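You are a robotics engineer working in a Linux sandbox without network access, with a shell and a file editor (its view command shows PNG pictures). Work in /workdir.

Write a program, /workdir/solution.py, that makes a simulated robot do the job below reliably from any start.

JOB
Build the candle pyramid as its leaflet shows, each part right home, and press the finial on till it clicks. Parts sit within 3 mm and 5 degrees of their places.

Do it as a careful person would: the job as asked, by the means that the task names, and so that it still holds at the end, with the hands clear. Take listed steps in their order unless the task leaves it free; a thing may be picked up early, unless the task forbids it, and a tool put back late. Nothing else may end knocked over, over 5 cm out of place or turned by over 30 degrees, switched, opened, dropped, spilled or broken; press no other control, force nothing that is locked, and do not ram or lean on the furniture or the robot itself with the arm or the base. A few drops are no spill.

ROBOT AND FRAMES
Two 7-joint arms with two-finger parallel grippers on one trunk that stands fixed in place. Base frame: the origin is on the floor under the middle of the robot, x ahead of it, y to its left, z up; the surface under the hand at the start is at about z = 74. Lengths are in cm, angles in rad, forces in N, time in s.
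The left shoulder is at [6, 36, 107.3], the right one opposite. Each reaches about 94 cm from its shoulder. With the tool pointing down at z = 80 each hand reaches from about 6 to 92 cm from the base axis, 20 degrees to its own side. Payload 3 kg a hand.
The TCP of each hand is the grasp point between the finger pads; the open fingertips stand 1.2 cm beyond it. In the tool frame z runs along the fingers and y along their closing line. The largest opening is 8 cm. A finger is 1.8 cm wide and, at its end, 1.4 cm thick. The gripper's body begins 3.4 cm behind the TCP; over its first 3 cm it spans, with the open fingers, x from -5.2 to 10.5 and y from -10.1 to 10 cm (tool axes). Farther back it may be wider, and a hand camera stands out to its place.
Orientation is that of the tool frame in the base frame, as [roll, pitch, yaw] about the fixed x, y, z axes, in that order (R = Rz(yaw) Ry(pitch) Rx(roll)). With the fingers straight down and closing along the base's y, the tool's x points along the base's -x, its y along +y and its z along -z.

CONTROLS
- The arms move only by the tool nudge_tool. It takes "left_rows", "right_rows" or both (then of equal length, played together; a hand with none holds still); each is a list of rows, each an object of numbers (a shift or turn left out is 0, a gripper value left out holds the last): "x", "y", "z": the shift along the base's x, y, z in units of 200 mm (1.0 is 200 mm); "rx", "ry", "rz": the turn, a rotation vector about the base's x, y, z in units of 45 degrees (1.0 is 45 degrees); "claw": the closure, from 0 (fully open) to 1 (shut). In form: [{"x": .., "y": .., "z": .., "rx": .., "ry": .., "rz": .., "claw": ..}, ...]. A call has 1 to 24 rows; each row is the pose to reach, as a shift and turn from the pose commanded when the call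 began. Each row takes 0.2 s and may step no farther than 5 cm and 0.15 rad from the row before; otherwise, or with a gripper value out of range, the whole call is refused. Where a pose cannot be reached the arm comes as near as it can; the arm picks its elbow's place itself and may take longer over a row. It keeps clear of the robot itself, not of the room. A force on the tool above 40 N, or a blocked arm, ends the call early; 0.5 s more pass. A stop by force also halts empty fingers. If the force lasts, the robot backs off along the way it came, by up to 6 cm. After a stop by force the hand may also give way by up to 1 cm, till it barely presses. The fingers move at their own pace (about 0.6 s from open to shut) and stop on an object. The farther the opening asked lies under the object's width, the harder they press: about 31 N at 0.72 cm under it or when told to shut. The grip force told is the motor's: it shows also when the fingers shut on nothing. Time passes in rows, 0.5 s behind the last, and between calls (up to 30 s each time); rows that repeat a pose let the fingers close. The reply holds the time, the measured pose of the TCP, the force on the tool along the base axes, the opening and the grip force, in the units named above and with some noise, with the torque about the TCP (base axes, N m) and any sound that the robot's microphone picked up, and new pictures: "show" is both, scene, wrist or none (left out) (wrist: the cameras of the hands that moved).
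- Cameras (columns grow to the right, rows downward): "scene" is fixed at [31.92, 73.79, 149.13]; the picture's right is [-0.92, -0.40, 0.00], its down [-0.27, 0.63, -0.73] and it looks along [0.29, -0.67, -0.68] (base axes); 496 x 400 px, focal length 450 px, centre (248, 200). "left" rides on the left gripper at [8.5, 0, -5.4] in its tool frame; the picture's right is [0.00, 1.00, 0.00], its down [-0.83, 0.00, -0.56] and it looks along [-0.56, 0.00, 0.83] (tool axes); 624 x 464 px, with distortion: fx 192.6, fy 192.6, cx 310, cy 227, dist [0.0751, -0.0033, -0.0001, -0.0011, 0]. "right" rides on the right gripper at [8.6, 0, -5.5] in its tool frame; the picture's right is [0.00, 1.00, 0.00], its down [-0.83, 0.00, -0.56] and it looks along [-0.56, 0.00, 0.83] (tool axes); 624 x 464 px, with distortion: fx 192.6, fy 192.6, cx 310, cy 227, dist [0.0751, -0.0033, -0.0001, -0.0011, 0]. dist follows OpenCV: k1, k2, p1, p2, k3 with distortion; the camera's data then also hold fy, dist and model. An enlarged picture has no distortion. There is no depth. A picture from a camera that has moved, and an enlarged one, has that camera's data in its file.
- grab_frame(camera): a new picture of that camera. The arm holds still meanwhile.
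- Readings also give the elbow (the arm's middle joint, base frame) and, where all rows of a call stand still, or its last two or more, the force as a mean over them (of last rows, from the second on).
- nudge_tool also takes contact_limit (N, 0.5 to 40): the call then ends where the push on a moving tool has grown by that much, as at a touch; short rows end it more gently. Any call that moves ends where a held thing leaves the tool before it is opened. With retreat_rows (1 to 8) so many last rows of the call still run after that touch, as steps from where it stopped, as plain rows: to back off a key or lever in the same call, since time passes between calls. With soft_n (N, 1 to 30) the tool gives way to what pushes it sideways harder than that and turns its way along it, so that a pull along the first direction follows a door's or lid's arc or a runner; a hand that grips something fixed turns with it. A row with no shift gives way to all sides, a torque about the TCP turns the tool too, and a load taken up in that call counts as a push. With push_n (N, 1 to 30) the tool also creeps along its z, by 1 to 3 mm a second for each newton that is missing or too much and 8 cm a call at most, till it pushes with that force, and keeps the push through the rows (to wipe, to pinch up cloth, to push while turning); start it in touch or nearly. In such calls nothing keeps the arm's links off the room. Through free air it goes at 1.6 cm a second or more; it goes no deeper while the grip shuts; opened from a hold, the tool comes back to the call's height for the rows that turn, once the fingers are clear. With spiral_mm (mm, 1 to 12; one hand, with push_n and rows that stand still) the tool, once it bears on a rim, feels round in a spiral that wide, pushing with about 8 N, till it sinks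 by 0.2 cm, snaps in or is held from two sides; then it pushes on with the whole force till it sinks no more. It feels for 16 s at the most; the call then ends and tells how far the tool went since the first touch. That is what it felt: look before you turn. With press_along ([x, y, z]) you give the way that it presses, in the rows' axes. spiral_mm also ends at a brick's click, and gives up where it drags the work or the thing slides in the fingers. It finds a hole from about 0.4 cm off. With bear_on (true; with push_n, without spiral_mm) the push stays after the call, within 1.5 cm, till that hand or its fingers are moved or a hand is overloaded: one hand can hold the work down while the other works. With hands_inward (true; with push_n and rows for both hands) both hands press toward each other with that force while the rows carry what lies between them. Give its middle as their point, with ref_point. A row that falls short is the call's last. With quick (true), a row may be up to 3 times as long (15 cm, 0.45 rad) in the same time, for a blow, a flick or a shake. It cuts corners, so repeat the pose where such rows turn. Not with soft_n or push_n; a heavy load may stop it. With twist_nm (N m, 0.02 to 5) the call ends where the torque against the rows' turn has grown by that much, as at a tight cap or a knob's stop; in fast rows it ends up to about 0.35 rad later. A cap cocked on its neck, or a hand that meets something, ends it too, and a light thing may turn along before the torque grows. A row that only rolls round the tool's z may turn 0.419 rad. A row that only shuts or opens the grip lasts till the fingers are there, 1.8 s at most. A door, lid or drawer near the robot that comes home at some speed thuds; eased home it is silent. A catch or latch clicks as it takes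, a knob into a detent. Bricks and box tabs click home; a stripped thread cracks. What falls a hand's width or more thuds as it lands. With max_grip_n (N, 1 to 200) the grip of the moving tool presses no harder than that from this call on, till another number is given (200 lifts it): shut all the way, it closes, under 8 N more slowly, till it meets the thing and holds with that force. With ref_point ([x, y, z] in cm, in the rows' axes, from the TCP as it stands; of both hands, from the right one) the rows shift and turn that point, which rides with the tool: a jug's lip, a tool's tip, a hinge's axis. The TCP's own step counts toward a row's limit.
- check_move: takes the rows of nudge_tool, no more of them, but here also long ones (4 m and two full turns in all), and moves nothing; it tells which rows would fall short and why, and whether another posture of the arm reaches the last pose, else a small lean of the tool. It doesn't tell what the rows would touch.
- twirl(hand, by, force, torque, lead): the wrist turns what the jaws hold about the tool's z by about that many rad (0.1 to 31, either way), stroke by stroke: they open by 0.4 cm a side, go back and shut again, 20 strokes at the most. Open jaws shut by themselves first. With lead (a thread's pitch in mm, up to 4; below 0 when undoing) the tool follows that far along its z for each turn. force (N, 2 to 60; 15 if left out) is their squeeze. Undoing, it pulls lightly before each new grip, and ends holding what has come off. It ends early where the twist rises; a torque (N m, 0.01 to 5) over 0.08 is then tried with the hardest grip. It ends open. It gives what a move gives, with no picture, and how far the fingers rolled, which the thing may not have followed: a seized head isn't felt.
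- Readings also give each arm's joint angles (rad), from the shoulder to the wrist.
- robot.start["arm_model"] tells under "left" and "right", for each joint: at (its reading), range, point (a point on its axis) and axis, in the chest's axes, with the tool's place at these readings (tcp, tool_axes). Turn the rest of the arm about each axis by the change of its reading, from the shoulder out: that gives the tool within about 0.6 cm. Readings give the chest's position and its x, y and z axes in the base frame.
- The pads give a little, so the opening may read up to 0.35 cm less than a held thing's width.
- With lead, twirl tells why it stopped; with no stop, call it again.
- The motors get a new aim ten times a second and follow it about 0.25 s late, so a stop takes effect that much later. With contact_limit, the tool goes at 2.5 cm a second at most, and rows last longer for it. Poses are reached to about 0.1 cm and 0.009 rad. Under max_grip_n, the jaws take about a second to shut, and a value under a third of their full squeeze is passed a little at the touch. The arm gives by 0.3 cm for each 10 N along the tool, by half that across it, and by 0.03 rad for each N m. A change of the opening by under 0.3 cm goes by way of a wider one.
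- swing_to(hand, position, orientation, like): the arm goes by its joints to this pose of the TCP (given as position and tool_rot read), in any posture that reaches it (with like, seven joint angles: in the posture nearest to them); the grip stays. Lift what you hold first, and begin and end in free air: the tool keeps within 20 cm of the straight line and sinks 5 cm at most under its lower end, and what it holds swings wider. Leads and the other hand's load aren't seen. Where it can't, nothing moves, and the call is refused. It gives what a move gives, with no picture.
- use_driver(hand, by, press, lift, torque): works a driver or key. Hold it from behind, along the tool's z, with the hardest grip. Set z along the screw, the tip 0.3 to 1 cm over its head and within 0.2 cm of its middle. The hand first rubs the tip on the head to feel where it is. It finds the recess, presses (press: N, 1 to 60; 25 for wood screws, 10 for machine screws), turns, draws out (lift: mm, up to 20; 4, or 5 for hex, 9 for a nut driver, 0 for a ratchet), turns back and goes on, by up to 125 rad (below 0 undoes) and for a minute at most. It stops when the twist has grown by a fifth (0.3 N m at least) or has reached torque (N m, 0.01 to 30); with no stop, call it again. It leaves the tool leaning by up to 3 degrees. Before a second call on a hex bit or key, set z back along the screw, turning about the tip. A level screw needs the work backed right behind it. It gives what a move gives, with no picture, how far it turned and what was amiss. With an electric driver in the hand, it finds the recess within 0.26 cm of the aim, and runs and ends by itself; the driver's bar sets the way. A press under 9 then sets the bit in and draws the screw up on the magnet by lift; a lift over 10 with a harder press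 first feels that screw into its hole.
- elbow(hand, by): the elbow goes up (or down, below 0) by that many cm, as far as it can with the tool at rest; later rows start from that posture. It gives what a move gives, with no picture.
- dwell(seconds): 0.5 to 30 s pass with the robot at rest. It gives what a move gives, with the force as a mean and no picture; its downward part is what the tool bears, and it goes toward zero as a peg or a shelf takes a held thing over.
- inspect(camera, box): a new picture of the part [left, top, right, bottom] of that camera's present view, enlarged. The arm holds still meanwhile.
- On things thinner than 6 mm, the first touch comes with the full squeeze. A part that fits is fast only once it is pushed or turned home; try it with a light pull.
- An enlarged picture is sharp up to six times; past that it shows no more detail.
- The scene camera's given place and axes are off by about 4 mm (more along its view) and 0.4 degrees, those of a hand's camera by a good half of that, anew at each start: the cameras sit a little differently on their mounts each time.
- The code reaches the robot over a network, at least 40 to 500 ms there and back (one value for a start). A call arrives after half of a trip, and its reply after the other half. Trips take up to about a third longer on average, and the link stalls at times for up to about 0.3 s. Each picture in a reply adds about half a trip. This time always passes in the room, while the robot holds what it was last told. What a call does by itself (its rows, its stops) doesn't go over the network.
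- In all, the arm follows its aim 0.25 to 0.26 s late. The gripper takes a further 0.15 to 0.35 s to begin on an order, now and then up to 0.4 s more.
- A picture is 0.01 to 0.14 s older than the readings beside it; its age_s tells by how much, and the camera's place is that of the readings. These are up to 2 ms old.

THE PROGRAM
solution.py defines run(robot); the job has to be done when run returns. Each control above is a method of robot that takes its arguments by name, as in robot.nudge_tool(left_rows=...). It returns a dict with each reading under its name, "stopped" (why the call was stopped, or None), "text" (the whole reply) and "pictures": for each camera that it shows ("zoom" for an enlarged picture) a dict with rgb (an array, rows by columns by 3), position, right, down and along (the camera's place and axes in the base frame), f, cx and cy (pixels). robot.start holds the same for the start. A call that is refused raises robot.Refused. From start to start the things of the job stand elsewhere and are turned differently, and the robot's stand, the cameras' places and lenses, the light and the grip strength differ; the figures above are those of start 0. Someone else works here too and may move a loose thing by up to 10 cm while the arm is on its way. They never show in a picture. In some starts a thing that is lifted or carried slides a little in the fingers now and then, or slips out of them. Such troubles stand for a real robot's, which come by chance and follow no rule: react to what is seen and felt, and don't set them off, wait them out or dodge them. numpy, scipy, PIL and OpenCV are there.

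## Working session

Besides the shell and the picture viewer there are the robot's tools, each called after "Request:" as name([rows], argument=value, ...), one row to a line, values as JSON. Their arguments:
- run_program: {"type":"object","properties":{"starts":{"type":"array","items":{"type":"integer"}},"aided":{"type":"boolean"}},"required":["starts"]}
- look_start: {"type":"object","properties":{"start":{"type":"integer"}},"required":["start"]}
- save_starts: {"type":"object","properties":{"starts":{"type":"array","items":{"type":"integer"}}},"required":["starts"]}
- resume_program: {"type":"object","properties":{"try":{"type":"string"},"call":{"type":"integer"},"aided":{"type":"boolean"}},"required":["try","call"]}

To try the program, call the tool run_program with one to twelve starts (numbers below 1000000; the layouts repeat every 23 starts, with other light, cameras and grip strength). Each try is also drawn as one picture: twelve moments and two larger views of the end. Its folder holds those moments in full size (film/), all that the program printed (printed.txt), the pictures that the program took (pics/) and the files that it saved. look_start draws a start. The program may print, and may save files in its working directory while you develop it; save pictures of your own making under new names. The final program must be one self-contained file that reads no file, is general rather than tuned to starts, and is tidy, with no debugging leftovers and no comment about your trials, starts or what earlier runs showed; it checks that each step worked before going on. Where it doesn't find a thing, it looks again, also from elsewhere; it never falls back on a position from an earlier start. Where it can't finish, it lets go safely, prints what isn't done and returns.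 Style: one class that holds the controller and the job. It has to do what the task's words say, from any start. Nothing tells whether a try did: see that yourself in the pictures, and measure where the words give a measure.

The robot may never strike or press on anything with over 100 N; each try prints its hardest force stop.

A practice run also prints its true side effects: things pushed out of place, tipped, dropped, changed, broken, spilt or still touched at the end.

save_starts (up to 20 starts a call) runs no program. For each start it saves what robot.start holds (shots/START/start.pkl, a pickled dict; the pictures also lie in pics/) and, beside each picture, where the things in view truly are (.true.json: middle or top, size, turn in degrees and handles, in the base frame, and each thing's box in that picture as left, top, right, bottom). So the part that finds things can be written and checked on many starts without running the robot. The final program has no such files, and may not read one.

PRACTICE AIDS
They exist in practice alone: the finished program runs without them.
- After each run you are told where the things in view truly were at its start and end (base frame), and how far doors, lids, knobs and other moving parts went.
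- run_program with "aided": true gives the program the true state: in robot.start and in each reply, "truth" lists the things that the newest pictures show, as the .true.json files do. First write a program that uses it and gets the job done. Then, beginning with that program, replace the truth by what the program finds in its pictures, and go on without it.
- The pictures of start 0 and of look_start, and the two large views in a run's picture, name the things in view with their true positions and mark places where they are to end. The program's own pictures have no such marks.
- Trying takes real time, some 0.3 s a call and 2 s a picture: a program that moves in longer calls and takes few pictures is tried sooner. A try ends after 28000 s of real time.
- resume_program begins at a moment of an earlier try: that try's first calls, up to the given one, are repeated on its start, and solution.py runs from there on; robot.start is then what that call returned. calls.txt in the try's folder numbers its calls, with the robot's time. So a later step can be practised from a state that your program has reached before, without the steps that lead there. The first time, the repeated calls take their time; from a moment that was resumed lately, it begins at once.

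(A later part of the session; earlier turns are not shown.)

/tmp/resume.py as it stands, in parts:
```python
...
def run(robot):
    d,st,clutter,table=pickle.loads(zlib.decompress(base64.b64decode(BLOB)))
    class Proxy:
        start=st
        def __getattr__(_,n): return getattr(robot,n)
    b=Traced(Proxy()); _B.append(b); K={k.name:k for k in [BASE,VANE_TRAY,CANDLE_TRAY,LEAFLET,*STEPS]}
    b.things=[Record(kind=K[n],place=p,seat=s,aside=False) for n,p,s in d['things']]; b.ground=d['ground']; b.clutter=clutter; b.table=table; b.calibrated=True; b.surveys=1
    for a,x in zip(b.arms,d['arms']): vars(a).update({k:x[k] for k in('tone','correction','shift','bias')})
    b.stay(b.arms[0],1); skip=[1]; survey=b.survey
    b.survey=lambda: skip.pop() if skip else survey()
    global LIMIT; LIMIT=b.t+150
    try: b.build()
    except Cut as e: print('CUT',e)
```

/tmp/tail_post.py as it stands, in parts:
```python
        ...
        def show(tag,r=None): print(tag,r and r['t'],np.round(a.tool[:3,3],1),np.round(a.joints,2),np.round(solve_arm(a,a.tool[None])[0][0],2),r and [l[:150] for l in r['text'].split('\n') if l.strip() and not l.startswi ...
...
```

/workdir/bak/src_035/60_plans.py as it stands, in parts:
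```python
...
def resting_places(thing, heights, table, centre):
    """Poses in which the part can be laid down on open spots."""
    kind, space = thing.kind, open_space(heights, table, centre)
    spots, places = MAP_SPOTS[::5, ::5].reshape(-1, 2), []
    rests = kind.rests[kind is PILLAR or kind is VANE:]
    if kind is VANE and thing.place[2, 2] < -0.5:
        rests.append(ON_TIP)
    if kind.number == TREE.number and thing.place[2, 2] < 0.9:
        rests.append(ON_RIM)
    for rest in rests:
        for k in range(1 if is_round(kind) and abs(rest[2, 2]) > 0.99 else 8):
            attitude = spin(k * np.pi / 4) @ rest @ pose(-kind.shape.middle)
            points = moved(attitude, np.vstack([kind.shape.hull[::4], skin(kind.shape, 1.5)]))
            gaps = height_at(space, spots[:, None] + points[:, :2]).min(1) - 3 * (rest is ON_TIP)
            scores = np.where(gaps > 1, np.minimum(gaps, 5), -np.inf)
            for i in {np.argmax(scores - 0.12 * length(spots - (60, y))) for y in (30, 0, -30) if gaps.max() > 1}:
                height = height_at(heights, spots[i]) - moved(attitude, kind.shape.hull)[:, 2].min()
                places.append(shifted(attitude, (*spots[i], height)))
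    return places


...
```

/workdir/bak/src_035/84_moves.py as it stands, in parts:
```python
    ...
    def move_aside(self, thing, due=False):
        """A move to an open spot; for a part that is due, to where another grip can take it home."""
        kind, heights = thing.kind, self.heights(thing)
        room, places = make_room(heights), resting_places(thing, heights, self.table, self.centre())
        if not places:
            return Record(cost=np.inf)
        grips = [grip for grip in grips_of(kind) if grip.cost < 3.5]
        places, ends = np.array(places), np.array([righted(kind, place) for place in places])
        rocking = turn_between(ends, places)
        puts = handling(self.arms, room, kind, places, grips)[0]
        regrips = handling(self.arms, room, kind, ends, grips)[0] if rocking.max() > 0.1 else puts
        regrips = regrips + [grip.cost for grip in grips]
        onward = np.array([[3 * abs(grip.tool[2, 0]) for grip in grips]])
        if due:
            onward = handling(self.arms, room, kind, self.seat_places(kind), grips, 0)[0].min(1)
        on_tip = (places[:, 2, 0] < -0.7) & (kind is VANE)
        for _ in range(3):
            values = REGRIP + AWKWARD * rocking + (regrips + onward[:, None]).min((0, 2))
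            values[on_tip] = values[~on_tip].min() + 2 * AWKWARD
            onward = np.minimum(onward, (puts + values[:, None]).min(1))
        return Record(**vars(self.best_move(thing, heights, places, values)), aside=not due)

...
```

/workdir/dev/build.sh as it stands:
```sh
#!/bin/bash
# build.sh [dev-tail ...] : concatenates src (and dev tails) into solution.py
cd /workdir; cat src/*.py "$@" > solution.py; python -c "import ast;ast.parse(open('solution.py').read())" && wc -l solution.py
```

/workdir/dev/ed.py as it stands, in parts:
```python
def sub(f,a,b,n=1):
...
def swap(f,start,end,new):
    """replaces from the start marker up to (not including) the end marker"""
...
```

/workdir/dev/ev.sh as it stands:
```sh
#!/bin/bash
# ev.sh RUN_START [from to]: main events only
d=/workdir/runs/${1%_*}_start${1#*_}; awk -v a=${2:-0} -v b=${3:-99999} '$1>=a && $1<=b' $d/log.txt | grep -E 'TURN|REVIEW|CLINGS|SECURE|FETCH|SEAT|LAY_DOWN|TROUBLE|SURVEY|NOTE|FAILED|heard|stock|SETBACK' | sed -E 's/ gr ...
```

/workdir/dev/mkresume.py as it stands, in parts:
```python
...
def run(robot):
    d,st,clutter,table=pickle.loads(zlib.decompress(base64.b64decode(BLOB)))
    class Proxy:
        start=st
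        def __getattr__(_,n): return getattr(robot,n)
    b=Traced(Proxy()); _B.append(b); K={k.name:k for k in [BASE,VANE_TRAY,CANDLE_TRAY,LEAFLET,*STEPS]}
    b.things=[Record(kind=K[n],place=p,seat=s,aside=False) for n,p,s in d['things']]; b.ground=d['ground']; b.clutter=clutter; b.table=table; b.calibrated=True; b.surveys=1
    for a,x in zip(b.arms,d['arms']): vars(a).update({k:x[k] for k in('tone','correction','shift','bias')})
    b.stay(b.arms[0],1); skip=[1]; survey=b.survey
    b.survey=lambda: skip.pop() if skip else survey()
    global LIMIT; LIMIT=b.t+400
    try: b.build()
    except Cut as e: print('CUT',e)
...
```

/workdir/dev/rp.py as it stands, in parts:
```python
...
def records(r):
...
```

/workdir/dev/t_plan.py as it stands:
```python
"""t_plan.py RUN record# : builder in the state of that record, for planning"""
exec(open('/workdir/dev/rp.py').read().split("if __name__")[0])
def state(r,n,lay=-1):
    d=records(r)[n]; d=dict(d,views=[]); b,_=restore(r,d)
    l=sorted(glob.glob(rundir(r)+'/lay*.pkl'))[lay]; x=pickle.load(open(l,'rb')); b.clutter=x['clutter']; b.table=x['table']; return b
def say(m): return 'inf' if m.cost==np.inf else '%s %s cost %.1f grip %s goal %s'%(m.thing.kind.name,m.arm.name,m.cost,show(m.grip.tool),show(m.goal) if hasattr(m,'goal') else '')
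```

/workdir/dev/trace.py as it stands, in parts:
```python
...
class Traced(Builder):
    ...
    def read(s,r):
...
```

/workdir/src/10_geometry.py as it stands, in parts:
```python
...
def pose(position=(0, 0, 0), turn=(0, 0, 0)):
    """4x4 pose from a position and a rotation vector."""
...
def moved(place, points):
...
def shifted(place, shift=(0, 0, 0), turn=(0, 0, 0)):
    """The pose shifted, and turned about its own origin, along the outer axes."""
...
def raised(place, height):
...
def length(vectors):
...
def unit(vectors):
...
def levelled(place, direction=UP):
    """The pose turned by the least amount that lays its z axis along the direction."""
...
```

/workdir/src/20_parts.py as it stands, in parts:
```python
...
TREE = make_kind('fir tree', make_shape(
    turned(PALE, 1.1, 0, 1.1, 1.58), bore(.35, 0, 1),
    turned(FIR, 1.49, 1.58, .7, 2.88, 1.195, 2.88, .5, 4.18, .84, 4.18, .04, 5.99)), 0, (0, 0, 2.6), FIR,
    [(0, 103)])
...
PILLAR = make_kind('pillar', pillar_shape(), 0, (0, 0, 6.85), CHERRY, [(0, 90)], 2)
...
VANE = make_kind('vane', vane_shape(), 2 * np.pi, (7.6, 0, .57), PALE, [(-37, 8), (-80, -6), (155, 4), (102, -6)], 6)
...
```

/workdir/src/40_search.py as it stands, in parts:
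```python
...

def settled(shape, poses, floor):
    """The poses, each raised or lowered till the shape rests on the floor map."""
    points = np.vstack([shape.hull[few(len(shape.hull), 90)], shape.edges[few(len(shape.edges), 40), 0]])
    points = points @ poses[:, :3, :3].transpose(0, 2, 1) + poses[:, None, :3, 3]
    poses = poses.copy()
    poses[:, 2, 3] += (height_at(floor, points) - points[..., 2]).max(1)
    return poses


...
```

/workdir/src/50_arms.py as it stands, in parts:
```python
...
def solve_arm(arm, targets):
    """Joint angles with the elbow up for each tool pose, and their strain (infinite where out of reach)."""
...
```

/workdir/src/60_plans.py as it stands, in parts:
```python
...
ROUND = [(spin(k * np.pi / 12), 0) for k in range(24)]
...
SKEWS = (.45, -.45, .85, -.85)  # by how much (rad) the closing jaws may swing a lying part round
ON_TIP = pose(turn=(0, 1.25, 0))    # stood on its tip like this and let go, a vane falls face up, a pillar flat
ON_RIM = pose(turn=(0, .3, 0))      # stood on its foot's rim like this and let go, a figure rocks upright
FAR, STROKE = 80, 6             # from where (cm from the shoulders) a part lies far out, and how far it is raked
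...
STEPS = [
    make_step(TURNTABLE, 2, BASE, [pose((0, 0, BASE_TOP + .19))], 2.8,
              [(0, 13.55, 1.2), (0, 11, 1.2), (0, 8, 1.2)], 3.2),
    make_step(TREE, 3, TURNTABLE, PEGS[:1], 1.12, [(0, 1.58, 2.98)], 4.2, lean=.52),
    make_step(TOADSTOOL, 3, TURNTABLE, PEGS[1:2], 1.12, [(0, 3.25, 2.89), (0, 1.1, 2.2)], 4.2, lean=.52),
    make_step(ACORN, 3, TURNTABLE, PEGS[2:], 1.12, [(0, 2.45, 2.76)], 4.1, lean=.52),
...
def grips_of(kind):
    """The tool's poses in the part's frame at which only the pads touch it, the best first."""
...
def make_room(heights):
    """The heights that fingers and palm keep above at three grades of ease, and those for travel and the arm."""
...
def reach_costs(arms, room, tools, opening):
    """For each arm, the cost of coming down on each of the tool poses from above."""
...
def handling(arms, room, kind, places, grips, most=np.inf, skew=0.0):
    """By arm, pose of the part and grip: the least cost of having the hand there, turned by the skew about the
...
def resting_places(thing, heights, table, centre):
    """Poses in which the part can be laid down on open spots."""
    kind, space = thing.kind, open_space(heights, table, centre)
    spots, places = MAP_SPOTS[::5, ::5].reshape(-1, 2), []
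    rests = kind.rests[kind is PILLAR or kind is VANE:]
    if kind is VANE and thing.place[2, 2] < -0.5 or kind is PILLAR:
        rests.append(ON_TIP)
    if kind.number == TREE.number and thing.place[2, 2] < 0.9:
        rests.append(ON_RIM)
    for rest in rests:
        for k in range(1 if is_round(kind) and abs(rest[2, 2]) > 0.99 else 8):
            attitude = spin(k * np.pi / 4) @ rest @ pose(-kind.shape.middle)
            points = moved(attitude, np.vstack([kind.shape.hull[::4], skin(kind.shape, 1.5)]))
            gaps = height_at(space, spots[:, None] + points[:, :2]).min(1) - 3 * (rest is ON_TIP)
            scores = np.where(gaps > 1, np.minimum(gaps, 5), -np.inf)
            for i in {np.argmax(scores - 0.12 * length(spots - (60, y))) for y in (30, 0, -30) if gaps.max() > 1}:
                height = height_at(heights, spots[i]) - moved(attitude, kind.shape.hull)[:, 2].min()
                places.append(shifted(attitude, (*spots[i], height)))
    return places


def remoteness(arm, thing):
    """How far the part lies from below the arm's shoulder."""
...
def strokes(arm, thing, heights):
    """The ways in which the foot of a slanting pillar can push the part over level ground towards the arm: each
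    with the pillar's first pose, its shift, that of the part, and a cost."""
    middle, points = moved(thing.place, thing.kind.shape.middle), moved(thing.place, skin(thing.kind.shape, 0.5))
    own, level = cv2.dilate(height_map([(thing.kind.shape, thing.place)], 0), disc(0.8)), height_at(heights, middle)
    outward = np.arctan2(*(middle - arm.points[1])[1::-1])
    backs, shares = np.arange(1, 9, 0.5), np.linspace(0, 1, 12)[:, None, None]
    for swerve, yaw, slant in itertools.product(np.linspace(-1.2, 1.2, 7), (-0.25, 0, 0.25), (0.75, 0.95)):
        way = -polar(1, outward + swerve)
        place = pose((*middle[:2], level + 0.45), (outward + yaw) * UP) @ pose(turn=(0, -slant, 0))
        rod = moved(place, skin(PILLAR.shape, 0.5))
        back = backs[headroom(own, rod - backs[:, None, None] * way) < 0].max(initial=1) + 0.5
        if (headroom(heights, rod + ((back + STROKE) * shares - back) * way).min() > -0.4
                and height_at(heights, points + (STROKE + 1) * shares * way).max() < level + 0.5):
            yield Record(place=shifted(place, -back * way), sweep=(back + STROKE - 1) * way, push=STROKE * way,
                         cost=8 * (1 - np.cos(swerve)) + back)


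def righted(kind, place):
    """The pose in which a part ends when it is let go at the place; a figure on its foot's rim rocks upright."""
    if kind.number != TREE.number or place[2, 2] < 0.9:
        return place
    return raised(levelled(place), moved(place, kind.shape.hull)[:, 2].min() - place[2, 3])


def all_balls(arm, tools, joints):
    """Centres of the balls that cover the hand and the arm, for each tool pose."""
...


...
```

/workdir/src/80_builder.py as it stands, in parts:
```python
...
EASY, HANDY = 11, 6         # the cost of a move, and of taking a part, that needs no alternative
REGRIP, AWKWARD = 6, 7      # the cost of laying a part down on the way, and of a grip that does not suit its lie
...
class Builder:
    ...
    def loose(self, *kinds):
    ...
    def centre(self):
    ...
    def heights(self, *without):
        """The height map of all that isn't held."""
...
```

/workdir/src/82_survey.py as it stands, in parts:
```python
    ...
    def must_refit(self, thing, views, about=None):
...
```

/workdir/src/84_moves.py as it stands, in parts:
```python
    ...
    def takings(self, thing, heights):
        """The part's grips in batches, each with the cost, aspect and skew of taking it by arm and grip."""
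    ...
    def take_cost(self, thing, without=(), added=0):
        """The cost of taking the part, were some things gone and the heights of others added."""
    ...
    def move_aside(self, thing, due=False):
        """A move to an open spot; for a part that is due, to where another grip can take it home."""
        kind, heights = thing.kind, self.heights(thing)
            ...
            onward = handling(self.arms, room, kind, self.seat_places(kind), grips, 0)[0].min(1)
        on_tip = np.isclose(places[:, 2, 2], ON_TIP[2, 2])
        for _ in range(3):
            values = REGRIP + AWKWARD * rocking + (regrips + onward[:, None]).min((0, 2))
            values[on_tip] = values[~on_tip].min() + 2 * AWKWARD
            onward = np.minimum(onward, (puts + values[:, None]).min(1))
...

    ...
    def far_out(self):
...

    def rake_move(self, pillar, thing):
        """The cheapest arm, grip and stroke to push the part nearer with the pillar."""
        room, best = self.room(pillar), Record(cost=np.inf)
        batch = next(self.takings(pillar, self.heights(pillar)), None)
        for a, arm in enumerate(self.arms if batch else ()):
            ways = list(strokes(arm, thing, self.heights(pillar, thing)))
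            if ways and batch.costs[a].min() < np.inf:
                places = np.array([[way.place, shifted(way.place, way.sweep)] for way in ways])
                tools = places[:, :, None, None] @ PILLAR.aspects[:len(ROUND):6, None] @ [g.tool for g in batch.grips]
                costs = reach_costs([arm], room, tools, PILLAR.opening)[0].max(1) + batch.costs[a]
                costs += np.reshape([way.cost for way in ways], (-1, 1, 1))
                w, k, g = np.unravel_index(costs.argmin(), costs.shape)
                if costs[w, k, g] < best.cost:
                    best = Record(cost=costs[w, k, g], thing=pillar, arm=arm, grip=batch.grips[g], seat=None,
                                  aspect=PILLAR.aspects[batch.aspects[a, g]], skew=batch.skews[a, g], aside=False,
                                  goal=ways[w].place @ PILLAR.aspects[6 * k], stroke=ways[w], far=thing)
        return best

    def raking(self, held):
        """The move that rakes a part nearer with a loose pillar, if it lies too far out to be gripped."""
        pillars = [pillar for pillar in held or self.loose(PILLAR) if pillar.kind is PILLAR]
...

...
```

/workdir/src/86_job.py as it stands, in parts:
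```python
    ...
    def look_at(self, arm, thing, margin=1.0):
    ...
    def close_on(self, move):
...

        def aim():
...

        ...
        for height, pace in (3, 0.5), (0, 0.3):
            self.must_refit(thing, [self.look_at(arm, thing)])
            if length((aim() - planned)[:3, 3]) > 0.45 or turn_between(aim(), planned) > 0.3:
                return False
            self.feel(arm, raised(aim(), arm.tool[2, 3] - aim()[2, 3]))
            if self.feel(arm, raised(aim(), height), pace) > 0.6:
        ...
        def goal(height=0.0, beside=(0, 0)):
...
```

```bash
cd /workdir && export OMP_NUM_THREADS=1; sed -n 74,82p runs/035_start217/log.txt | cut -c1-250; cat > /tmp/t.py <<'EOF'
exec(open('/workdir/dev/t_plan.py').read())
def first(r,t): return next(i for i,d in enumerate(records(r)) if d['t']>=t and not any(a['load'] for a in d['arms']))
b=state('035_217',first('035_217',119),0); print(first('035_217',119))
print([(x.kind.name,show(x.place),'%.1f'%b.take_cost(x,b.loose(*STEPS))) for x in b.far_out()],sum(x.seat is not None for x in b.things))
m=b.raking([]); print('   ',say(m),'' if m.cost==np.inf else (np.round(m.stroke.sweep,1),round(m.stroke.cost,1),show(m.goal@m.grip.tool)))
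b=state('038_216',5,0); arm=b.arms[0]
p=arm.load; H=b.heights(p); places=resting_places(p,H,b.table,b.centre()); print(len(places), np.round([x[2,2] for x in places],2))
puts=handling(b.arms,make_room(H),PILLAR,places,[arm.grip])[0][0,:,0]; print(np.round(puts,1))
for tilt in 1.25,1.15,1.05,.95:
    ON_TIP=pose(turn=(0,tilt,0)); places=resting_places(p,H,b.table,b.centre())
    for g in [arm.grip]+grips_of(PILLAR)[:2]: print(tilt,show(g.tool),np.sort(np.round(handling(b.arms,make_room(H),PILLAR,places,[g])[0][0,:,0],1))[:6])
EOF
python /tmp/t.py 2>&1 | cut -c1-300
```

```text
  83.3 c35 FETCH vane left cost 22.4 seat None aside grip (2.33 0.00 1.29 | 180.0 -18.0 180.0) skew 0.00 asp | 40.0 0.0 0.0) goal (58.47 -21.04 76.00 | -16.0 8.0 135.0) cpu 54
 106.2 c36    travel right (46.08 -42.06 105.89 | 179.7 0.2 -180.0) [-0.  -0.4 -0.1  2.5 -0.1  1.  -0.1] planned [-0.1 -0.4 -0.1  2.5 -0.   1.  -0.1]
 114.8 c39    straighten left 2.0 [ 0.   1.3  0.7  0.9 -0.9  0.7 -2.7] [ 0.2  1.2  0.4  1.  -0.5  0.6 -2.8]
 114.8 c39    travel left (85.92 3.79 84.09 | 175.2 -25.7 -12.2) [ 0.2  1.2  0.4  1.  -0.5  0.6 -2.8] planned [ 0.4  1.2  0.   1.  -0.   0.6 -3. ]
 114.8 c39    travel left (85.92 3.79 84.09 | 175.2 -25.7 -12.2) [ 0.2  1.2  0.4  1.  -0.5  0.6 -2.8] planned [ 0.4  1.2  0.   1.  -0.   0.6 -3. ]
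 114.8 c40   fit#25 vane loose OK ['0.72/0.74', '0.04/0.07', '0.55/0.76'] sh 1.3 d [ 0.05  0.12 -0.11] [0.5 0.6 0.1] (88.39 3.63 75.05 | -36.4 7.2 166.0)
 118.8 c43   fit#26 vane loose OK ['0.04/0.11', '0.66/0.67', '0.00/0.00', '0.00/0.00', '0.71/0.74', '0.00/0.00', '0.00/0.00', '0.13/0.18', '0.13/0.19'] sh 1.3 d [ 5.87 -2.28  2.4 ] [164.2 -41.2  33.6] (94.26 1.35 77.45 | 151.1 15.3 166.3)
 118.8 c43 FETCH turntable left cost 0.0 seat 0  grip (-0.00 0.00 13.90 | 180.0 0.0 180.0) skew 0.00 asp | 0.0 0.0 150.0) goal (66.03 9.87 76.30 | -0.1 -0.1 -105.0) cpu 66
 139.4 c46    straighten left 1.9 [ 0.3  0.2 -0.4  2.   0.1  0.9  0.8] [ 0.3  0.2 -0.4  2.   0.1  0.9  0.8]
27
[('vane', '(94.26 1.35 77.45 | 151.1 15.3 166.3)', 'inf'), ('vane', '(84.91 19.11 75.15 | -36.5 7.6 -104.4)', '9.5'), ('toadstool', '(87.90 36.90 74.04 | -0.3 -0.4 -26.8)', '0.0')] 0
    inf 
40 [0.   0.   0.   0.   0.   0.   0.   0.   0.   0.   0.   0.   0.   0.   0.   0.   0.   0.   0.   0.   0.   0.   0.32 0.32 0.32 0.32 0.32 0.32 0.32 0.32 0.32 0.32 0.32
 0.32 0.32 0.32 0.32 0.32 0.32 0.32]
[inf inf inf inf inf inf inf inf inf inf inf inf inf inf inf inf inf inf inf inf inf inf inf inf inf inf inf inf inf inf inf inf inf inf inf inf inf inf inf inf]
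1.25 (0.01 0.02 12.10 | -179.7 -11.8 180.0) [inf inf inf inf inf inf]
1.25 (-0.00 0.00 11.85 | 180.0 0.0 180.0) [inf inf inf inf inf inf]
1.25 (-0.04 0.00 11.85 | 180.0 6.0 180.0) [inf inf inf inf inf inf]
1.15 (0.01 0.02 12.10 | -179.7 -11.8 180.0) [7.3 7.3 inf inf inf inf]
1.15 (-0.00 0.00 11.85 | 180.0 0.0 180.0) [inf inf inf inf inf inf]
1.15 (-0.04 0.00 11.85 | 180.0 6.0 180.0) [4.5 7.3 inf inf inf inf]
1.05 (0.01 0.02 12.10 | -179.7 -11.8 180.0) [3.2 3.2 3.5 4.6 inf inf]
1.05 (-0.00 0.00 11.85 | 180.0 0.0 180.0) [3.4 4.5 inf inf inf inf]
1.05 (-0.04 0.00 11.85 | 180.0 6.0 180.0) [3.3 3.3 3.6 inf inf inf]
0.95 (0.01 0.02 12.10 | -179.7 -11.8 180.0) [0.2 3.1 3.2 3.2 inf inf]
0.95 (-0.00 0.00 11.85 | 180.0 0.0 180.0) [3.2 3.3 3.4 inf inf inf]
0.95 (-0.04 0.00 11.85 | 180.0 6.0 180.0) [3.1 3.1 3.3 3.4 inf inf]
```

```bash
cd /workdir && export OMP_NUM_THREADS=1; cat > /tmp/t.py <<'EOF'
exec(open('/workdir/dev/t_plan.py').read())
def first(r,t): return next(i for i,d in enumerate(records(r)) if d['t']>=t and not any(a['load'] for a in d['arms']))
good=state('035_217',first('035_217',279),1).far_out()[0].place
b=state('035_217',27,0); thing=b.far_out()[0]; thing.place=good
m=b.raking([]); print('   ',say(m),'' if m.cost==np.inf else (np.round(m.stroke.sweep,1),round(m.stroke.cost,1),show(m.goal@m.grip.tool)))
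for pillar in b.loose(PILLAR):
    room=b.room(pillar); batch = next(b.takings(pillar, b.heights(pillar)), None); print(np.round(batch.costs,1), [show(g.tool)[16:] for g in batch.grips])
    arm=b.arms[0]; ways=list(strokes(arm,thing,b.heights(pillar,thing)))
    for w in ways:
        places=np.array([w.place,shifted(w.place,w.sweep)]); tools = places[:, None, None] @ PILLAR.aspects[:len(ROUND):6, None] @ [g.tool for g in batch.grips]
        c=reach_costs([arm], room, tools, PILLAR.opening)[0]; s=solve_arm(arm,tools.reshape(-1,4,4))[1].reshape(c.shape)
        print(show(w.place),np.round(w.sweep,1),np.round(c.min((1,2)),1),np.round(s.min((1,2)),1))
    break
EOF
python /tmp/t.py 2>&1 | cut -c1-300
```

```text
    pillar left cost 6.8 grip (0.11 0.00 11.83 | 180.0 -18.0 180.0) goal (93.22 4.22 74.37 | -0.0 -43.0 -35.9) (array([-7.7, -3.5, -0. ]), np.float64(5.9), '(86.75 8.90 83.11 | 180.0 25.0 144.1)')
[[0.  0.2 0.2 0.3 0.3 0.4 0.5 0.5]
 [inf inf inf inf inf inf inf inf]] ['5 | 180.0 0.0 180.0)', '5 | 180.0 6.0 180.0)', ' | 180.0 -6.0 180.0)', '4 | 180.0 12.0 180.0)', ' | 180.0 -12.0 180.0)', '5 | 180.0 0.0 180.0)', '3 | 180.0 18.0 180.0)', ' | 180.0 -18.0 180.0)']
(98.40 -0.53 74.37 | -0.0 -43.0 -35.9) [-13.    5.1  -0. ] [inf 0.5] [inf 0.5]
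(98.40 -0.53 74.37 | 0.0 -54.4 -35.9) [-13.    5.1  -0. ] [1.8 inf] [1.8 0.8]
(98.40 -0.53 74.37 | 0.0 -43.0 -21.6) [-13.    5.1  -0. ] [inf 0.6] [inf 0.6]
(98.40 -0.53 74.37 | -0.0 -54.4 -21.6) [-13.    5.1  -0. ] [1.4 inf] [1.4 2.1]
(98.40 -0.53 74.37 | 0.0 -43.0 -7.2) [-13.    5.1  -0. ] [inf 0.5] [inf 0.5]
(98.40 -0.53 74.37 | -0.0 -54.4 -7.2) [-13.    5.1  -0. ] [inf inf] [1.8 0.8]
(97.53 2.95 74.37 | -0.0 -43.0 -35.9) [-12.5  -0.3  -0. ] [0.8 0.5] [0.8 0.5]
(97.53 2.95 74.37 | 0.0 -54.4 -35.9) [-12.5  -0.3  -0. ] [0.5 inf] [0.5 0.9]
(98.03 2.97 74.37 | 0.0 -43.0 -21.6) [-13.   -0.3  -0. ] [0.9 0.6] [0.9 0.6]
(98.03 2.97 74.37 | -0.0 -54.4 -21.6) [-13.   -0.3  -0. ] [0.6 inf] [0.6 1.9]
(98.52 2.98 74.37 | 0.0 -43.0 -7.2) [-13.5  -0.3  -0. ] [1.1 0.4] [1.1 0.4]
(99.02 2.99 74.37 | -0.0 -54.4 -7.2) [-14.   -0.3  -0. ] [1.1 inf] [1.1 0.7]
(93.22 4.22 74.37 | -0.0 -43.0 -35.9) [-7.7 -3.5 -0. ] [0.  0.4] [0.  0.4]
(93.22 4.22 74.37 | 0.0 -54.4 -35.9) [-7.7 -3.5 -0. ] [ 1. inf] [0.5 1. ]
(93.22 4.22 74.37 | 0.0 -43.0 -21.6) [-7.7 -3.5 -0. ] [0.  0.5] [0.  0.5]
(93.67 4.42 74.37 | -0.0 -54.4 -21.6) [-8.2 -3.7 -0. ] [inf inf] [inf 1.8]
(94.13 4.63 74.37 | 0.0 -43.0 -7.2) [-8.7 -3.9 -0. ] [0.  0.3] [0.  0.3]
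(94.13 4.63 74.37 | -0.0 -54.4 -7.2) [-8.7 -3.9 -0. ] [ 1. inf] [0.8 0.6]
```

```bash
cd /workdir && export OMP_NUM_THREADS=1; cat > /tmp/e.py <<'EOF'
exec(open('/workdir/dev/ed.py').read())
sub('src/60_plans.py','''    if kind is VANE and thing.place[2, 2] < -0.5 or kind is PILLAR:
        rests.append(ON_TIP)''','''    if kind is VANE and thing.place[2, 2] < -0.5:
        rests.append(ON_TIP)
    if kind is PILLAR:
        rests.append(ON_END)''')
sub('src/60_plans.py','''# stood on its tip like this and let go, a vane falls face up, a pillar flat''','''# stood on its tip like this and let go, a vane falls face up
ON_END = pose(turn=(0, 1, 0))       # stood on its end like this and let go, a pillar falls flat''')
sub('src/60_plans.py','''.min(1) - 3 * (rest is ON_TIP)''','''.min(1) - 3 * (rest is ON_TIP or rest is ON_END)''')
sub('src/60_plans.py','''.max() < level + 0.5):''','''.max() < level + 0.8):''')
sub('src/84_moves.py','''on_tip = np.isclose(places[:, 2, 2], ON_TIP[2, 2])''','''falling = np.isclose(places[:, 2, 2], (ON_TIP if kind is VANE else ON_END)[2, 2])''')
sub('src/84_moves.py','''values[on_tip] = values[~on_tip].min() + 2 * AWKWARD''','''values[falling] = values[~falling].min() + 2 * AWKWARD''')
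swap('src/84_moves.py','''    def rake_move(self, pillar, thing):''','''    def raking(self, held):''','''    def rake_move(self, pillar, thing):
        """The arm, grip and stroke with which the pillar best pushes the part to where it can be gripped."""
        room, best = self.room(pillar), Record(cost=np.inf)
        batch = next(self.takings(pillar, self.heights(pillar)), None)
        for a, arm in enumerate(self.arms if batch else ()):
            for stroke in strokes(arm, thing, self.heights(pillar, thing)):
                places = np.array([stroke.place, shifted(stroke.place, stroke.sweep)])[:, None] @ PILLAR.aspects[:24:6]
                tools = places[:, :, None] @ [grip.tool for grip in batch.grips]
                costs = reach_costs([arm], room, tools, PILLAR.opening)[0].max(0) + batch.costs[a] + stroke.cost
                k, g = np.unravel_index(costs.argmin(), costs.shape)
                if costs[k, g] < best.cost:
                    pushed = Record(**vars(thing) | {'place': shifted(thing.place, stroke.push)})
                    costs += min(self.take_cost(pushed, self.loose(*STEPS)), 2 * EASY)
                if costs[k, g] < best.cost:
                    best = Record(cost=costs[k, g], thing=pillar, arm=arm, grip=batch.grips[g], seat=None,
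                                  aspect=PILLAR.aspects[batch.aspects[a, g]], skew=batch.skews[a, g], aside=False,
                                  goal=places[0, k], stroke=stroke, far=thing)
        return best

''')
sub('src/86_job.py','''            self.must_refit(thing, [self.look_at(arm, thing)])
            if length((aim() - planned)[:3, 3]) > 0.45 or''','''            self.must_refit(thing, [self.look_at(arm, thing)])
            if length((aim() - planned)[:3, 3]) > 3 and remoteness(arm, thing) > FAR:
                raise RuntimeError(f'the {kind.name} lies far out, and not where it was expected')
            if length((aim() - planned)[:3, 3]) > 0.45 or''')
EOF
python /tmp/e.py; dev/build.sh; python dev/unused.py; cat > /tmp/t.py <<'EOF'
exec(open('/workdir/dev/t_plan.py').read())
def first(r,t): return next(i for i,d in enumerate(records(r)) if d['t']>=t and not any(a['load'] for a in d['arms']))
good=state('035_217',first('035_217',279),1).far_out()[0].place
b=state('035_217',27,0); thing=b.far_out()[0]; thing.place=good; t0=time.process_time()
m=b.raking([]); print('   ',say(m),'' if m.cost==np.inf else (np.round(m.stroke.sweep,1),round(m.stroke.cost,1),show(m.goal@m.grip.tool)),time.process_time()-t0)
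b=state('038_216',5,0); arm=b.arms[0]
p=arm.load; m=b.move_aside(p); print(say(m), show(m.goal@m.grip.tool) if m.cost<np.inf else '')
EOF
(python /tmp/t.py 2>&1 | cut -c1-300) & python dev/t_rake.py 2>&1 | cut -c1-250; wait
```

```text
2421 solution.py
once: ['SimpleNamespace', 'inv', '__init__', 'run']
long []
    pillar left cost 28.8 grip (0.11 0.00 11.83 | 180.0 -18.0 180.0) goal (93.22 4.22 74.37 | -0.0 -43.0 -35.9) (array([-7.7, -3.5, -0. ]), np.float64(5.9), '(86.75 8.90 83.11 | 180.0 25.0 144.1)') 14.304336248
pillar left cost 25.5 grip (0.01 0.02 12.10 | -179.7 -11.8 180.0) goal (97.82 24.68 74.36 | -22.0 -54.4 -18.6) (90.64 31.89 80.90 | -162.3 43.2 155.3)
035_216 149 [('vane', '(88.57 0.90 75.22 | -37.8 7.7 8.1)', 'inf')] 0
    pillar left cost 15.0 grip (0.07 0.00 11.84 | 180.0 -12.0 180.0) goal (94.60 -1.03 74.47 | 0.0 -43.0 -7.1) (array([-3.1,  7.4, -0. ]), np.float64(5.4), '(86.65 -0.04 83.19 | 180.0 31.0 172.9)') cpu 55.0
035_216 330 [('vane', '(88.57 0.90 75.22 | -37.8 7.7 8.1)', 'inf')] 4
    pillar left cost 34.8 grip (0.11 0.00 11.83 | 180.0 -18.0 180.0) goal (93.43 -1.76 74.47 | 0.0 -43.0 -35.7) (array([ 0. ,  8.5, -0. ]), np.float64(8.6), '(86.95 2.90 83.20 | 180.0 25.0 144.3)') cpu 10.6
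035_216 520 [('vane', '(88.57 0.90 75.22 | -37.8 7.7 8.1)', 'inf')] 7
    pillar left cost 34.8 grip (0.11 0.00 11.83 | 180.0 -18.0 180.0) goal (93.43 -1.76 74.47 | 0.0 -43.0 -35.7) (array([ 0. ,  8.5, -0. ]), np.float64(8.6), '(86.95 2.90 83.20 | 180.0 25.0 144.3)') cpu 11.5
035_217 279 [('vane', '(94.85 1.70 75.13 | -35.8 8.2 165.8)', 'inf'), ('vane', '(84.91 19.19 75.08 | -36.1 7.8 -104.2)', '10.8'), ('toadstool', '(87.95 36.97 73.84 | -0.9 -0.4 -27.4)', '0.1')] 1
    inf  cpu 5.8
035_217 560 [('vane', '(94.85 1.70 75.13 | -35.8 8.2 165.8)', 'inf'), ('vane', '(84.91 19.19 75.08 | -36.1 7.8 -104.2)', '10.8')] 6
    inf  cpu 5.1
031_184 80 [('vane', '(95.72 9.10 75.30 | -36.1 7.8 138.0)', 'inf')] 0
    pillar left cost 10.8 grip (0.11 0.00 11.83 | 180.0 -18.0 180.0) goal (95.92 12.83 74.47 | 0.0 -43.0 -29.7) (array([-8.9, -1.2, -0. ]), np.float64(4.6), '(88.98 16.79 83.21 | 180.0 25.0 150.3)') cpu 39.9
031_184 250 [('vane', '(95.72 9.10 75.30 | -36.1 7.8 138.0)', 'inf')] 3
    pillar left cost 30.8 grip (0.11 0.00 11.83 | 180.0 -18.0 180.0) goal (95.92 12.83 74.47 | 0.0 -43.0 -29.7) (array([-8.9, -1.2, -0. ]), np.float64(4.6), '(88.98 16.79 83.21 | 180.0 25.0 150.3)') cpu 26.8
031_184 500 [('vane', '(95.72 9.10 75.30 | -36.1 7.8 138.0)', 'inf')] 8
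    pillar left cost 30.8 grip (0.11 0.00 11.83 | 180.0 -18.0 180.0) goal (95.92 12.83 74.47 | 0.0 -43.0 -29.7) (array([-8.9, -1.2, -0. ]), np.float64(4.6), '(88.98 16.79 83.21 | 180.0 25.0 150.3)') cpu 26.1
```

```bash
cd /workdir && grep -l "LAY_DOWN pillar" runs/03*/log.txt | wc -l; ls -d runs/03* | wc -l; grep -h "LAY_DOWN pillar\|SET_DOWN" runs/03*/log.txt | cut -c1-190 | head -20; grep -n "def levelled" -A8 src/10_geometry.py
```

```text
6
52
 630.8 c254 LAY_DOWN pillar left cost 11.3 seat None aside grip (0.77 -0.03 11.79 | -179.1 -76.7 179.3) skew 0.00 asp | 0.0 0.0 0.0) goal (63.91 37.66 75.80 | -135.0 -90.0 0.0) cpu 260
 702.6 c350 LAY_DOWN pillar left cost 11.3 seat None aside grip (-0.85 -0.07 11.63 | 179.1 76.4 178.7) skew 0.00 asp | 0.0 0.0 0.0) goal (53.16 28.75 75.70 | -0.0 90.0 0.0) cpu 184
1213.2 c646 SET_DOWN vane
 348.7 c169 LAY_DOWN pillar left cost 12.6 seat None aside grip (-0.59 0.04 11.95 | -179.1 54.7 -179.2) skew 0.00 asp | 0.0 0.0 0.0) goal (63.91 37.66 75.77 | -45.0 90.0 0.0) cpu 91
 678.0 c285 LAY_DOWN pillar left cost 12.6 seat None aside grip (0.71 -0.01 11.71 | 179.5 -76.9 -179.5) skew 0.00 asp | 0.0 0.0 0.0) goal (72.34 41.09 75.76 | 45.0 -90.0 0.0) cpu 278
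 573.7 c220 LAY_DOWN pillar left cost 11.4 seat None aside grip (0.65 -0.02 11.54 | 177.9 -77.4 -177.9) skew 0.00 asp | 0.0 0.0 0.0) goal (75.59 -17.50 75.75 | -0.0 -90.0 0.0) cpu 258
 656.1 c346 LAY_DOWN pillar left cost 11.0 seat None aside grip (-0.70 0.01 11.57 | 180.0 76.4 180.0) skew 0.00 asp | 0.0 0.0 0.0) goal (52.66 16.41 75.67 | -45.0 90.0 0.0) cpu 184
1377.0 c714 SET_DOWN finial
 884.0 c502 SET_DOWN vane
1127.4 c546 SET_DOWN vane
 460.0 c163 LAY_DOWN pillar left cost 12.9 seat None aside grip (0.79 -0.00 11.70 | 179.8 -77.1 -179.8) skew 0.00 asp | 0.0 0.0 0.0) goal (67.34 40.16 75.83 | -45.0 -90.0 0.0) cpu 222
 199.8 c19 SET_DOWN pillar
62:def levelled(place, direction=UP):
63-    """The pose turned by the least amount that lays its z axis along the direction."""
64-    axis = place[:3, 2]
65-    return shifted(place, turn=unit(np.cross(axis, direction)) * angle_between(axis, direction))
66-
67-
68-def polar(radius, angles, height=0.0):
69-    return np.stack(np.broadcast_arrays(radius * np.cos(angles), radius * np.sin(angles), height), -1)
70-
```

```bash
cd /workdir && export OMP_NUM_THREADS=1; cat > /tmp/e.py <<'EOF'
exec(open('/workdir/dev/ed.py').read())
sub('src/60_plans.py','''    if kind is PILLAR:
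        rests.append(ON_END)''','''    if kind is PILLAR and abs(thing.place[2, 2]) > 0.3:
        rests.append(ON_END)''')
sub('src/60_plans.py','''.min(1) - 3 * (rest is ON_TIP or rest is ON_END)''','''.min(1) - 3 * (rest is ON_TIP) - 2 * (rest is ON_END)''')
sub('src/84_moves.py','''falling = np.isclose(places[:, 2, 2], (ON_TIP if kind is VANE else ON_END)[2, 2])''','''on_tip = (places[:, 2, 0] < -0.7) & (kind is VANE)''')
sub('src/84_moves.py','''values[falling] = values[~falling].min() + 2 * AWKWARD''','''values[on_tip] = values[~on_tip].min() + 2 * AWKWARD''')
swap('src/60_plans.py','''def righted(kind, place):''','''def all_balls(''','''def settled(kind, place):
    """The pose in which a part ends when it is let go at the place: a figure on its foot's rim rocks upright, and
    a slanting pillar falls flat."""
    if kind.number == TREE.number and place[2, 2] > 0.9:
        end = levelled(place)
    elif kind is PILLAR and abs(place[2, 2]) > 0.3:
        end = levelled(place, unit(place[:3, 2] * (1, 1, 0)))
    else:
        return place
    return raised(end, moved(place, kind.shape.hull)[:, 2].min() - moved(end, kind.shape.hull)[:, 2].min())


''')
sub('src/84_moves.py','righted(','settled(')
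sub('src/86_job.py','righted(','settled(')
EOF
python /tmp/e.py; grep -n "def settled\|settled" src/*.py | head; dev/build.sh; python dev/unused.py; cat > /tmp/t.py <<'EOF'
exec(open('/workdir/dev/t_plan.py').read())
b=state('038_216',5,0); arm=b.arms[0]
p=arm.load; m=b.move_aside(p); print(say(m), show(m.goal@m.grip.tool) if m.cost<np.inf else '', show(settled(PILLAR,m.goal)))
b=state('038_216',2,0); arm=b.arms[0]
p=arm.load; m=b.move_aside(p); print(say(m), show(m.goal@m.grip.tool) if m.cost<np.inf else '', show(settled(PILLAR,m.goal)))
EOF
python /tmp/t.py 2>&1 | cut -c1-300
```

```text
src/40_search.py:144:def settled(shape, poses, floor):
src/40_search.py:186:        poses = poses if floor is None else settled(kind.shape, poses, floor)
src/60_plans.py:219:def settled(kind, place):
src/84_moves.py:86:        places, ends = np.array(places), np.array([settled(kind, place) for place in places])
src/86_job.py:130:        self.let_go(arm, move.rest if thing.kind is VANE else settled(thing.kind, thing.place))
2426 solution.py
once: ['SimpleNamespace', 'inv', '__init__', 'run']
long []
pillar left cost 18.0 grip (0.01 0.02 12.10 | -179.7 -11.8 180.0) goal (96.57 32.82 74.36 | 37.9 -46.8 -1.9) (89.37 25.64 80.91 | 148.5 37.0 -172.8) (96.57 32.82 74.91 | 90.0 -60.0 -45.0)
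pillar left cost 18.1 grip (-0.01 0.00 11.93 | 180.0 -12.0 180.0) goal (96.57 32.82 74.36 | 37.9 -46.8 -1.9) (89.47 25.73 80.80 | 148.3 36.9 -172.7) (96.57 32.82 74.91 | 90.0 -60.0 -45.0)
```

```bash
cd /workdir && export OMP_NUM_THREADS=1; sed -i 's/def settled(kind, place)/def end_pose(kind, place)/' src/60_plans.py && sed -i 's/settled(kind, place)/end_pose(kind, place)/' src/84_moves.py && sed -i 's/else settled(thing.kind/else end_pose(thing.kind/' src/86_job.py && dev/build.sh && python dev/unused.py && python - <<'EOF'
import ast,collections
t=ast.parse(open('/workdir/solution.py').read())
for body in [t.body]+[n.body for n in t.body if isinstance(n,ast.ClassDef)]:
    names=[n.name for n in body if isinstance(n,(ast.FunctionDef,ast.ClassDef))]+[x.id for n in body if isinstance(n,ast.Assign) for tg in n.targets for x in ast.walk(tg) if isinstance(x,ast.Name) and isinstance(x.ctx,ast.Store)]
    print([k for k,v in collections.Counter(names).items() if v>1])
EOF
grep -n "FETCH vane\|FETCH turntable" runs/035_start217/log.txt runs/031_start184/log.txt | head -3 | cut -c1-90;  grep -n "FETCH" runs/031_start184/log.txt | head -2 | cut -c1-90; sed -n 40,45p runs/035_start217/calls.txt; python - <<'EOF'
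exec(open('/workdir/dev/t_plan.py').read())
for r in '035_217','031_184':
    for i in 25,26,27: d=records(r)[i]; print(r,i,d['t'],[show(p) for n,p,s in d['things'] if n=='vane' and p[0,3]>87])
EOF
```

```text
2426 solution.py
once: ['SimpleNamespace', 'inv', '__init__', 'run']
long []
[]
[]
runs/035_start217/log.txt:74:  83.3 c35 FETCH vane left cost 22.4 seat None aside grip (2.
runs/035_start217/log.txt:81: 118.8 c43 FETCH turntable left cost 0.0 seat 0  grip (-0.00 
runs/035_start217/log.txt:509: 878.3 c459 FETCH vane left cost 20.6 seat None aside grip (
74:  65.4 c33 FETCH vane left cost 22.2 seat None aside grip (2.26 -0.00 1.31 | 180.0 12.0
77:  79.5 c35 FETCH turntable left cost 0.0 seat 0  grip (-0.00 0.00 13.90 | 180.0 0.0 180
40 115.0 s inspect
41 116.0 s nudge_tool
42 118.8 s nudge_tool
43 119.0 s inspect
44 135.3 s nudge_tool
45 138.4 s nudge_tool
035_217 25 114.8 ['(88.34 3.51 75.16 | -36.1 7.9 166.0)']
035_217 26 118.8 ['(88.39 3.63 75.05 | -36.4 7.2 166.0)']
035_217 27 139.4 ['(94.26 1.35 77.45 | 151.1 15.3 166.3)']
031_184 25 79.5 ['(90.90 12.14 75.22 | -36.9 7.4 139.4)']
031_184 26 89.9 ['(95.72 9.10 75.30 | -36.1 7.8 138.0)']
031_184 27 94.0 ['(95.72 9.10 75.30 | -36.1 7.8 138.0)']
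```

```bash
cd /workdir && export OMP_NUM_THREADS=1; python dev/mkresume.py 035_217 27 0 && sed -i 's/LIMIT=b.t+400/LIMIT=b.t+400/; s/skip=\[1\]/skip=[]/' /tmp/resume.py && dev/build.sh dev/trace.py /tmp/resume.py
```

```text
139.4 refit 19136
2546 solution.py
```

Request:
resume_program(try="035_start217", call=43)

```text
start 217: the program ran to its end; ended at 526 s after 220 calls; force stops 0; side effects: pyr candle1 is still touched; picture: runs/039_start217/film.png
truly, at the start (base frame, cm): pyramid base middle [66.0, 10.0, 76.6], turned -90.0 degrees; turntable middle [64.3, 43.6, 83.4], turned -2.0 degrees; wooden fir tree middle [49.4, 45.2, 77.9], turned -42.0 degrees; wooden toadstool middle [87.9, 37.1, 76.3], turned 75.0 degrees; wooden acorn middle [58.4, 33.0, 77.5], turned -150.0 degrees; candle middle [76.0, 46.0, 78.1], turned -90.0 degrees; candle middle [76.0, 40.5, 78.1], turned -90.0 degrees; candle middle [76.0, 35.0, 78.1], turned -90.0 degrees; candle middle [76.0, 29.5, 78.1], turned -90.0 degrees; turned pillar middle [63.5, 29.5, 81.9], turned -90.0 degrees; turned pillar middle [69.5, 29.5, 81.9], turned -90.0 degrees; bridge bar middle [69.5, -25.0, 75.6], turned 0.0 degrees; vane hub middle [51.3, -36.2, 74.9], turned 88.0 degrees; vane middle [66.3, -35.0, 74.7], turned -148.0 degrees; vane middle [45.3, 1.6, 74.5], turned -149.0 degrees; vane middle [61.4, -12.5, 76.7], turned -90.0 degrees
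truly, at the end (base frame, cm): pyramid base middle [66.0, 10.0, 76.6], turned -90.0 degrees; turntable middle [66.0, 10.0, 84.9], turned -45.0 degrees; wooden fir tree middle [63.1, 7.2, 80.2], turned -141.0 degrees; wooden toadstool middle [69.9, 8.9, 79.5], turned -78.0 degrees; wooden acorn middle [65.0, 13.9, 79.8], turned 171.0 degrees; candle middle [76.1, 45.9, 78.1], turned -90.0 degrees; candle middle [76.1, 40.3, 81.7], turned -91.0 degrees; candle middle [59.4, 4.5, 79.6], turned 57.0 degrees; candle middle [72.6, 15.5, 79.6], turned -56.0 degrees; turned pillar middle [63.5, 29.4, 81.9], turned -90.0 degrees; turned pillar middle [69.5, 29.4, 81.9], turned -90.0 degrees; bridge bar middle [69.5, -25.0, 75.6], turned 0.0 degrees; vane middle [66.3, -35.0, 74.7], turned -148.0 degrees; vane middle [45.3, 1.6, 74.5], turned -149.0 degrees; vane middle [61.4, -12.5, 76.7], turned -90.0 degrees; vane middle [66.6, -12.5, 76.7], turned -90.0 degrees
CUT time
```

```bash
cd /workdir; dev/ev.sh 039_217 | cut -c1-170 | head -30; grep "^ *[0-9.]* c[0-9]*      \(vane\|pillar\) " runs/039_start217/log.txt | cut -c1-100 | head
```

```text
 120.0 SURVEY
 145.7 REVIEW
 145.7 stock#23 missing []
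 162.6 FETCH turntable left cost 0.0 seat 0  goal (66.01 9.85 76.21 | -0.0 -0.0 -89.9)
 191.0 SEAT turntable left cost 0.0 seat 0  goal (66.01 9.85 76.21 | -0.0 -0.0 -134.9)
 218.2   NOTE turntable 0 off [-0.01 -0.02  0.03] 0.0 deg
 218.2 FETCH acorn left cost 2.1 seat 0  goal (65.00 13.76 77.11 | -0.0 -0.1 -120.2)
 250.8 SEAT acorn left cost 1.3 seat 0  goal (65.00 13.76 77.11 | -0.0 -0.1 -120.2)
 283.1   NOTE acorn 0 off [ 0.04 -0.01  0.06] 0.1 deg
 283.1 FETCH toadstool left cost 5.6 seat 0  goal (69.84 8.78 77.07 | -0.3 0.5 29.7)
 308.8 SEAT toadstool left cost 4.0 seat 0  goal (69.84 8.78 77.07 | -0.3 0.5 29.7)
 349.8   NOTE toadstool 0 off [ 0.04 -0.07  0.06] 0.3 deg
 349.8 FETCH fir tree left cost 5.8 seat 0  goal (63.16 7.03 77.15 | -0.1 -0.2 -90.3)
 377.8 SEAT fir tree left cost 4.1 seat 0  goal (63.16 7.03 77.15 | -0.1 -0.2 -90.3)
 410.1   NOTE fir tree 0 off [ 0.   -0.12  0.07] 1.0 deg
 410.1 FETCH candle left cost 0.5 seat 2  goal (72.61 15.43 76.34 | -0.1 0.0 -15.0)
 435.9 SEAT candle left cost 0.0 seat 2  goal (72.61 15.43 76.34 | -0.1 0.0 -15.0)
 453.9   NOTE candle 2 off [ 0.   -0.03 -0.01] 0.6 deg
 453.9 FETCH candle left cost 0.0 seat 0  goal (72.60 4.39 76.34 | -0.0 -0.0 -74.9)
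 477.8 SEAT candle left cost 0.0 seat 1  goal (59.42 4.37 76.34 | -0.0 0.0 45.1)
 502.5   NOTE candle 1 off [0.02 0.01 0.02] 0.1 deg
 502.5 FETCH candle left cost 0.0 seat 0  goal (72.60 4.35 76.35 | -0.1 -0.1 -75.0)
 162.6 c25      vane tray None (64.02 -17.69 73.77 | -0.1 0.1 -0.0)
 162.6 c25      pillar None (63.48 29.38 74.92 | -0.4 -0.0 -0.9)
 162.6 c25      pillar None (69.49 29.39 74.94 | -0.5 -0.1 -3.6)
 162.6 c25      vane None (61.43 -7.72 76.73 | -0.5 3.5 -89.9)
 162.6 c25      vane None (66.56 -7.74 76.68 | -2.3 3.5 -89.5)
 162.6 c25      vane None (94.81 1.64 74.87 | -35.3 7.7 165.8)
 162.6 c25      vane None (70.47 -32.40 75.07 | -38.6 7.9 -148.1)
 162.6 c25      vane None (84.85 19.26 75.25 | -35.5 7.4 -104.6)
 162.6 c25      vane None (49.52 4.00 75.28 | -21.5 12.1 -149.0)
```

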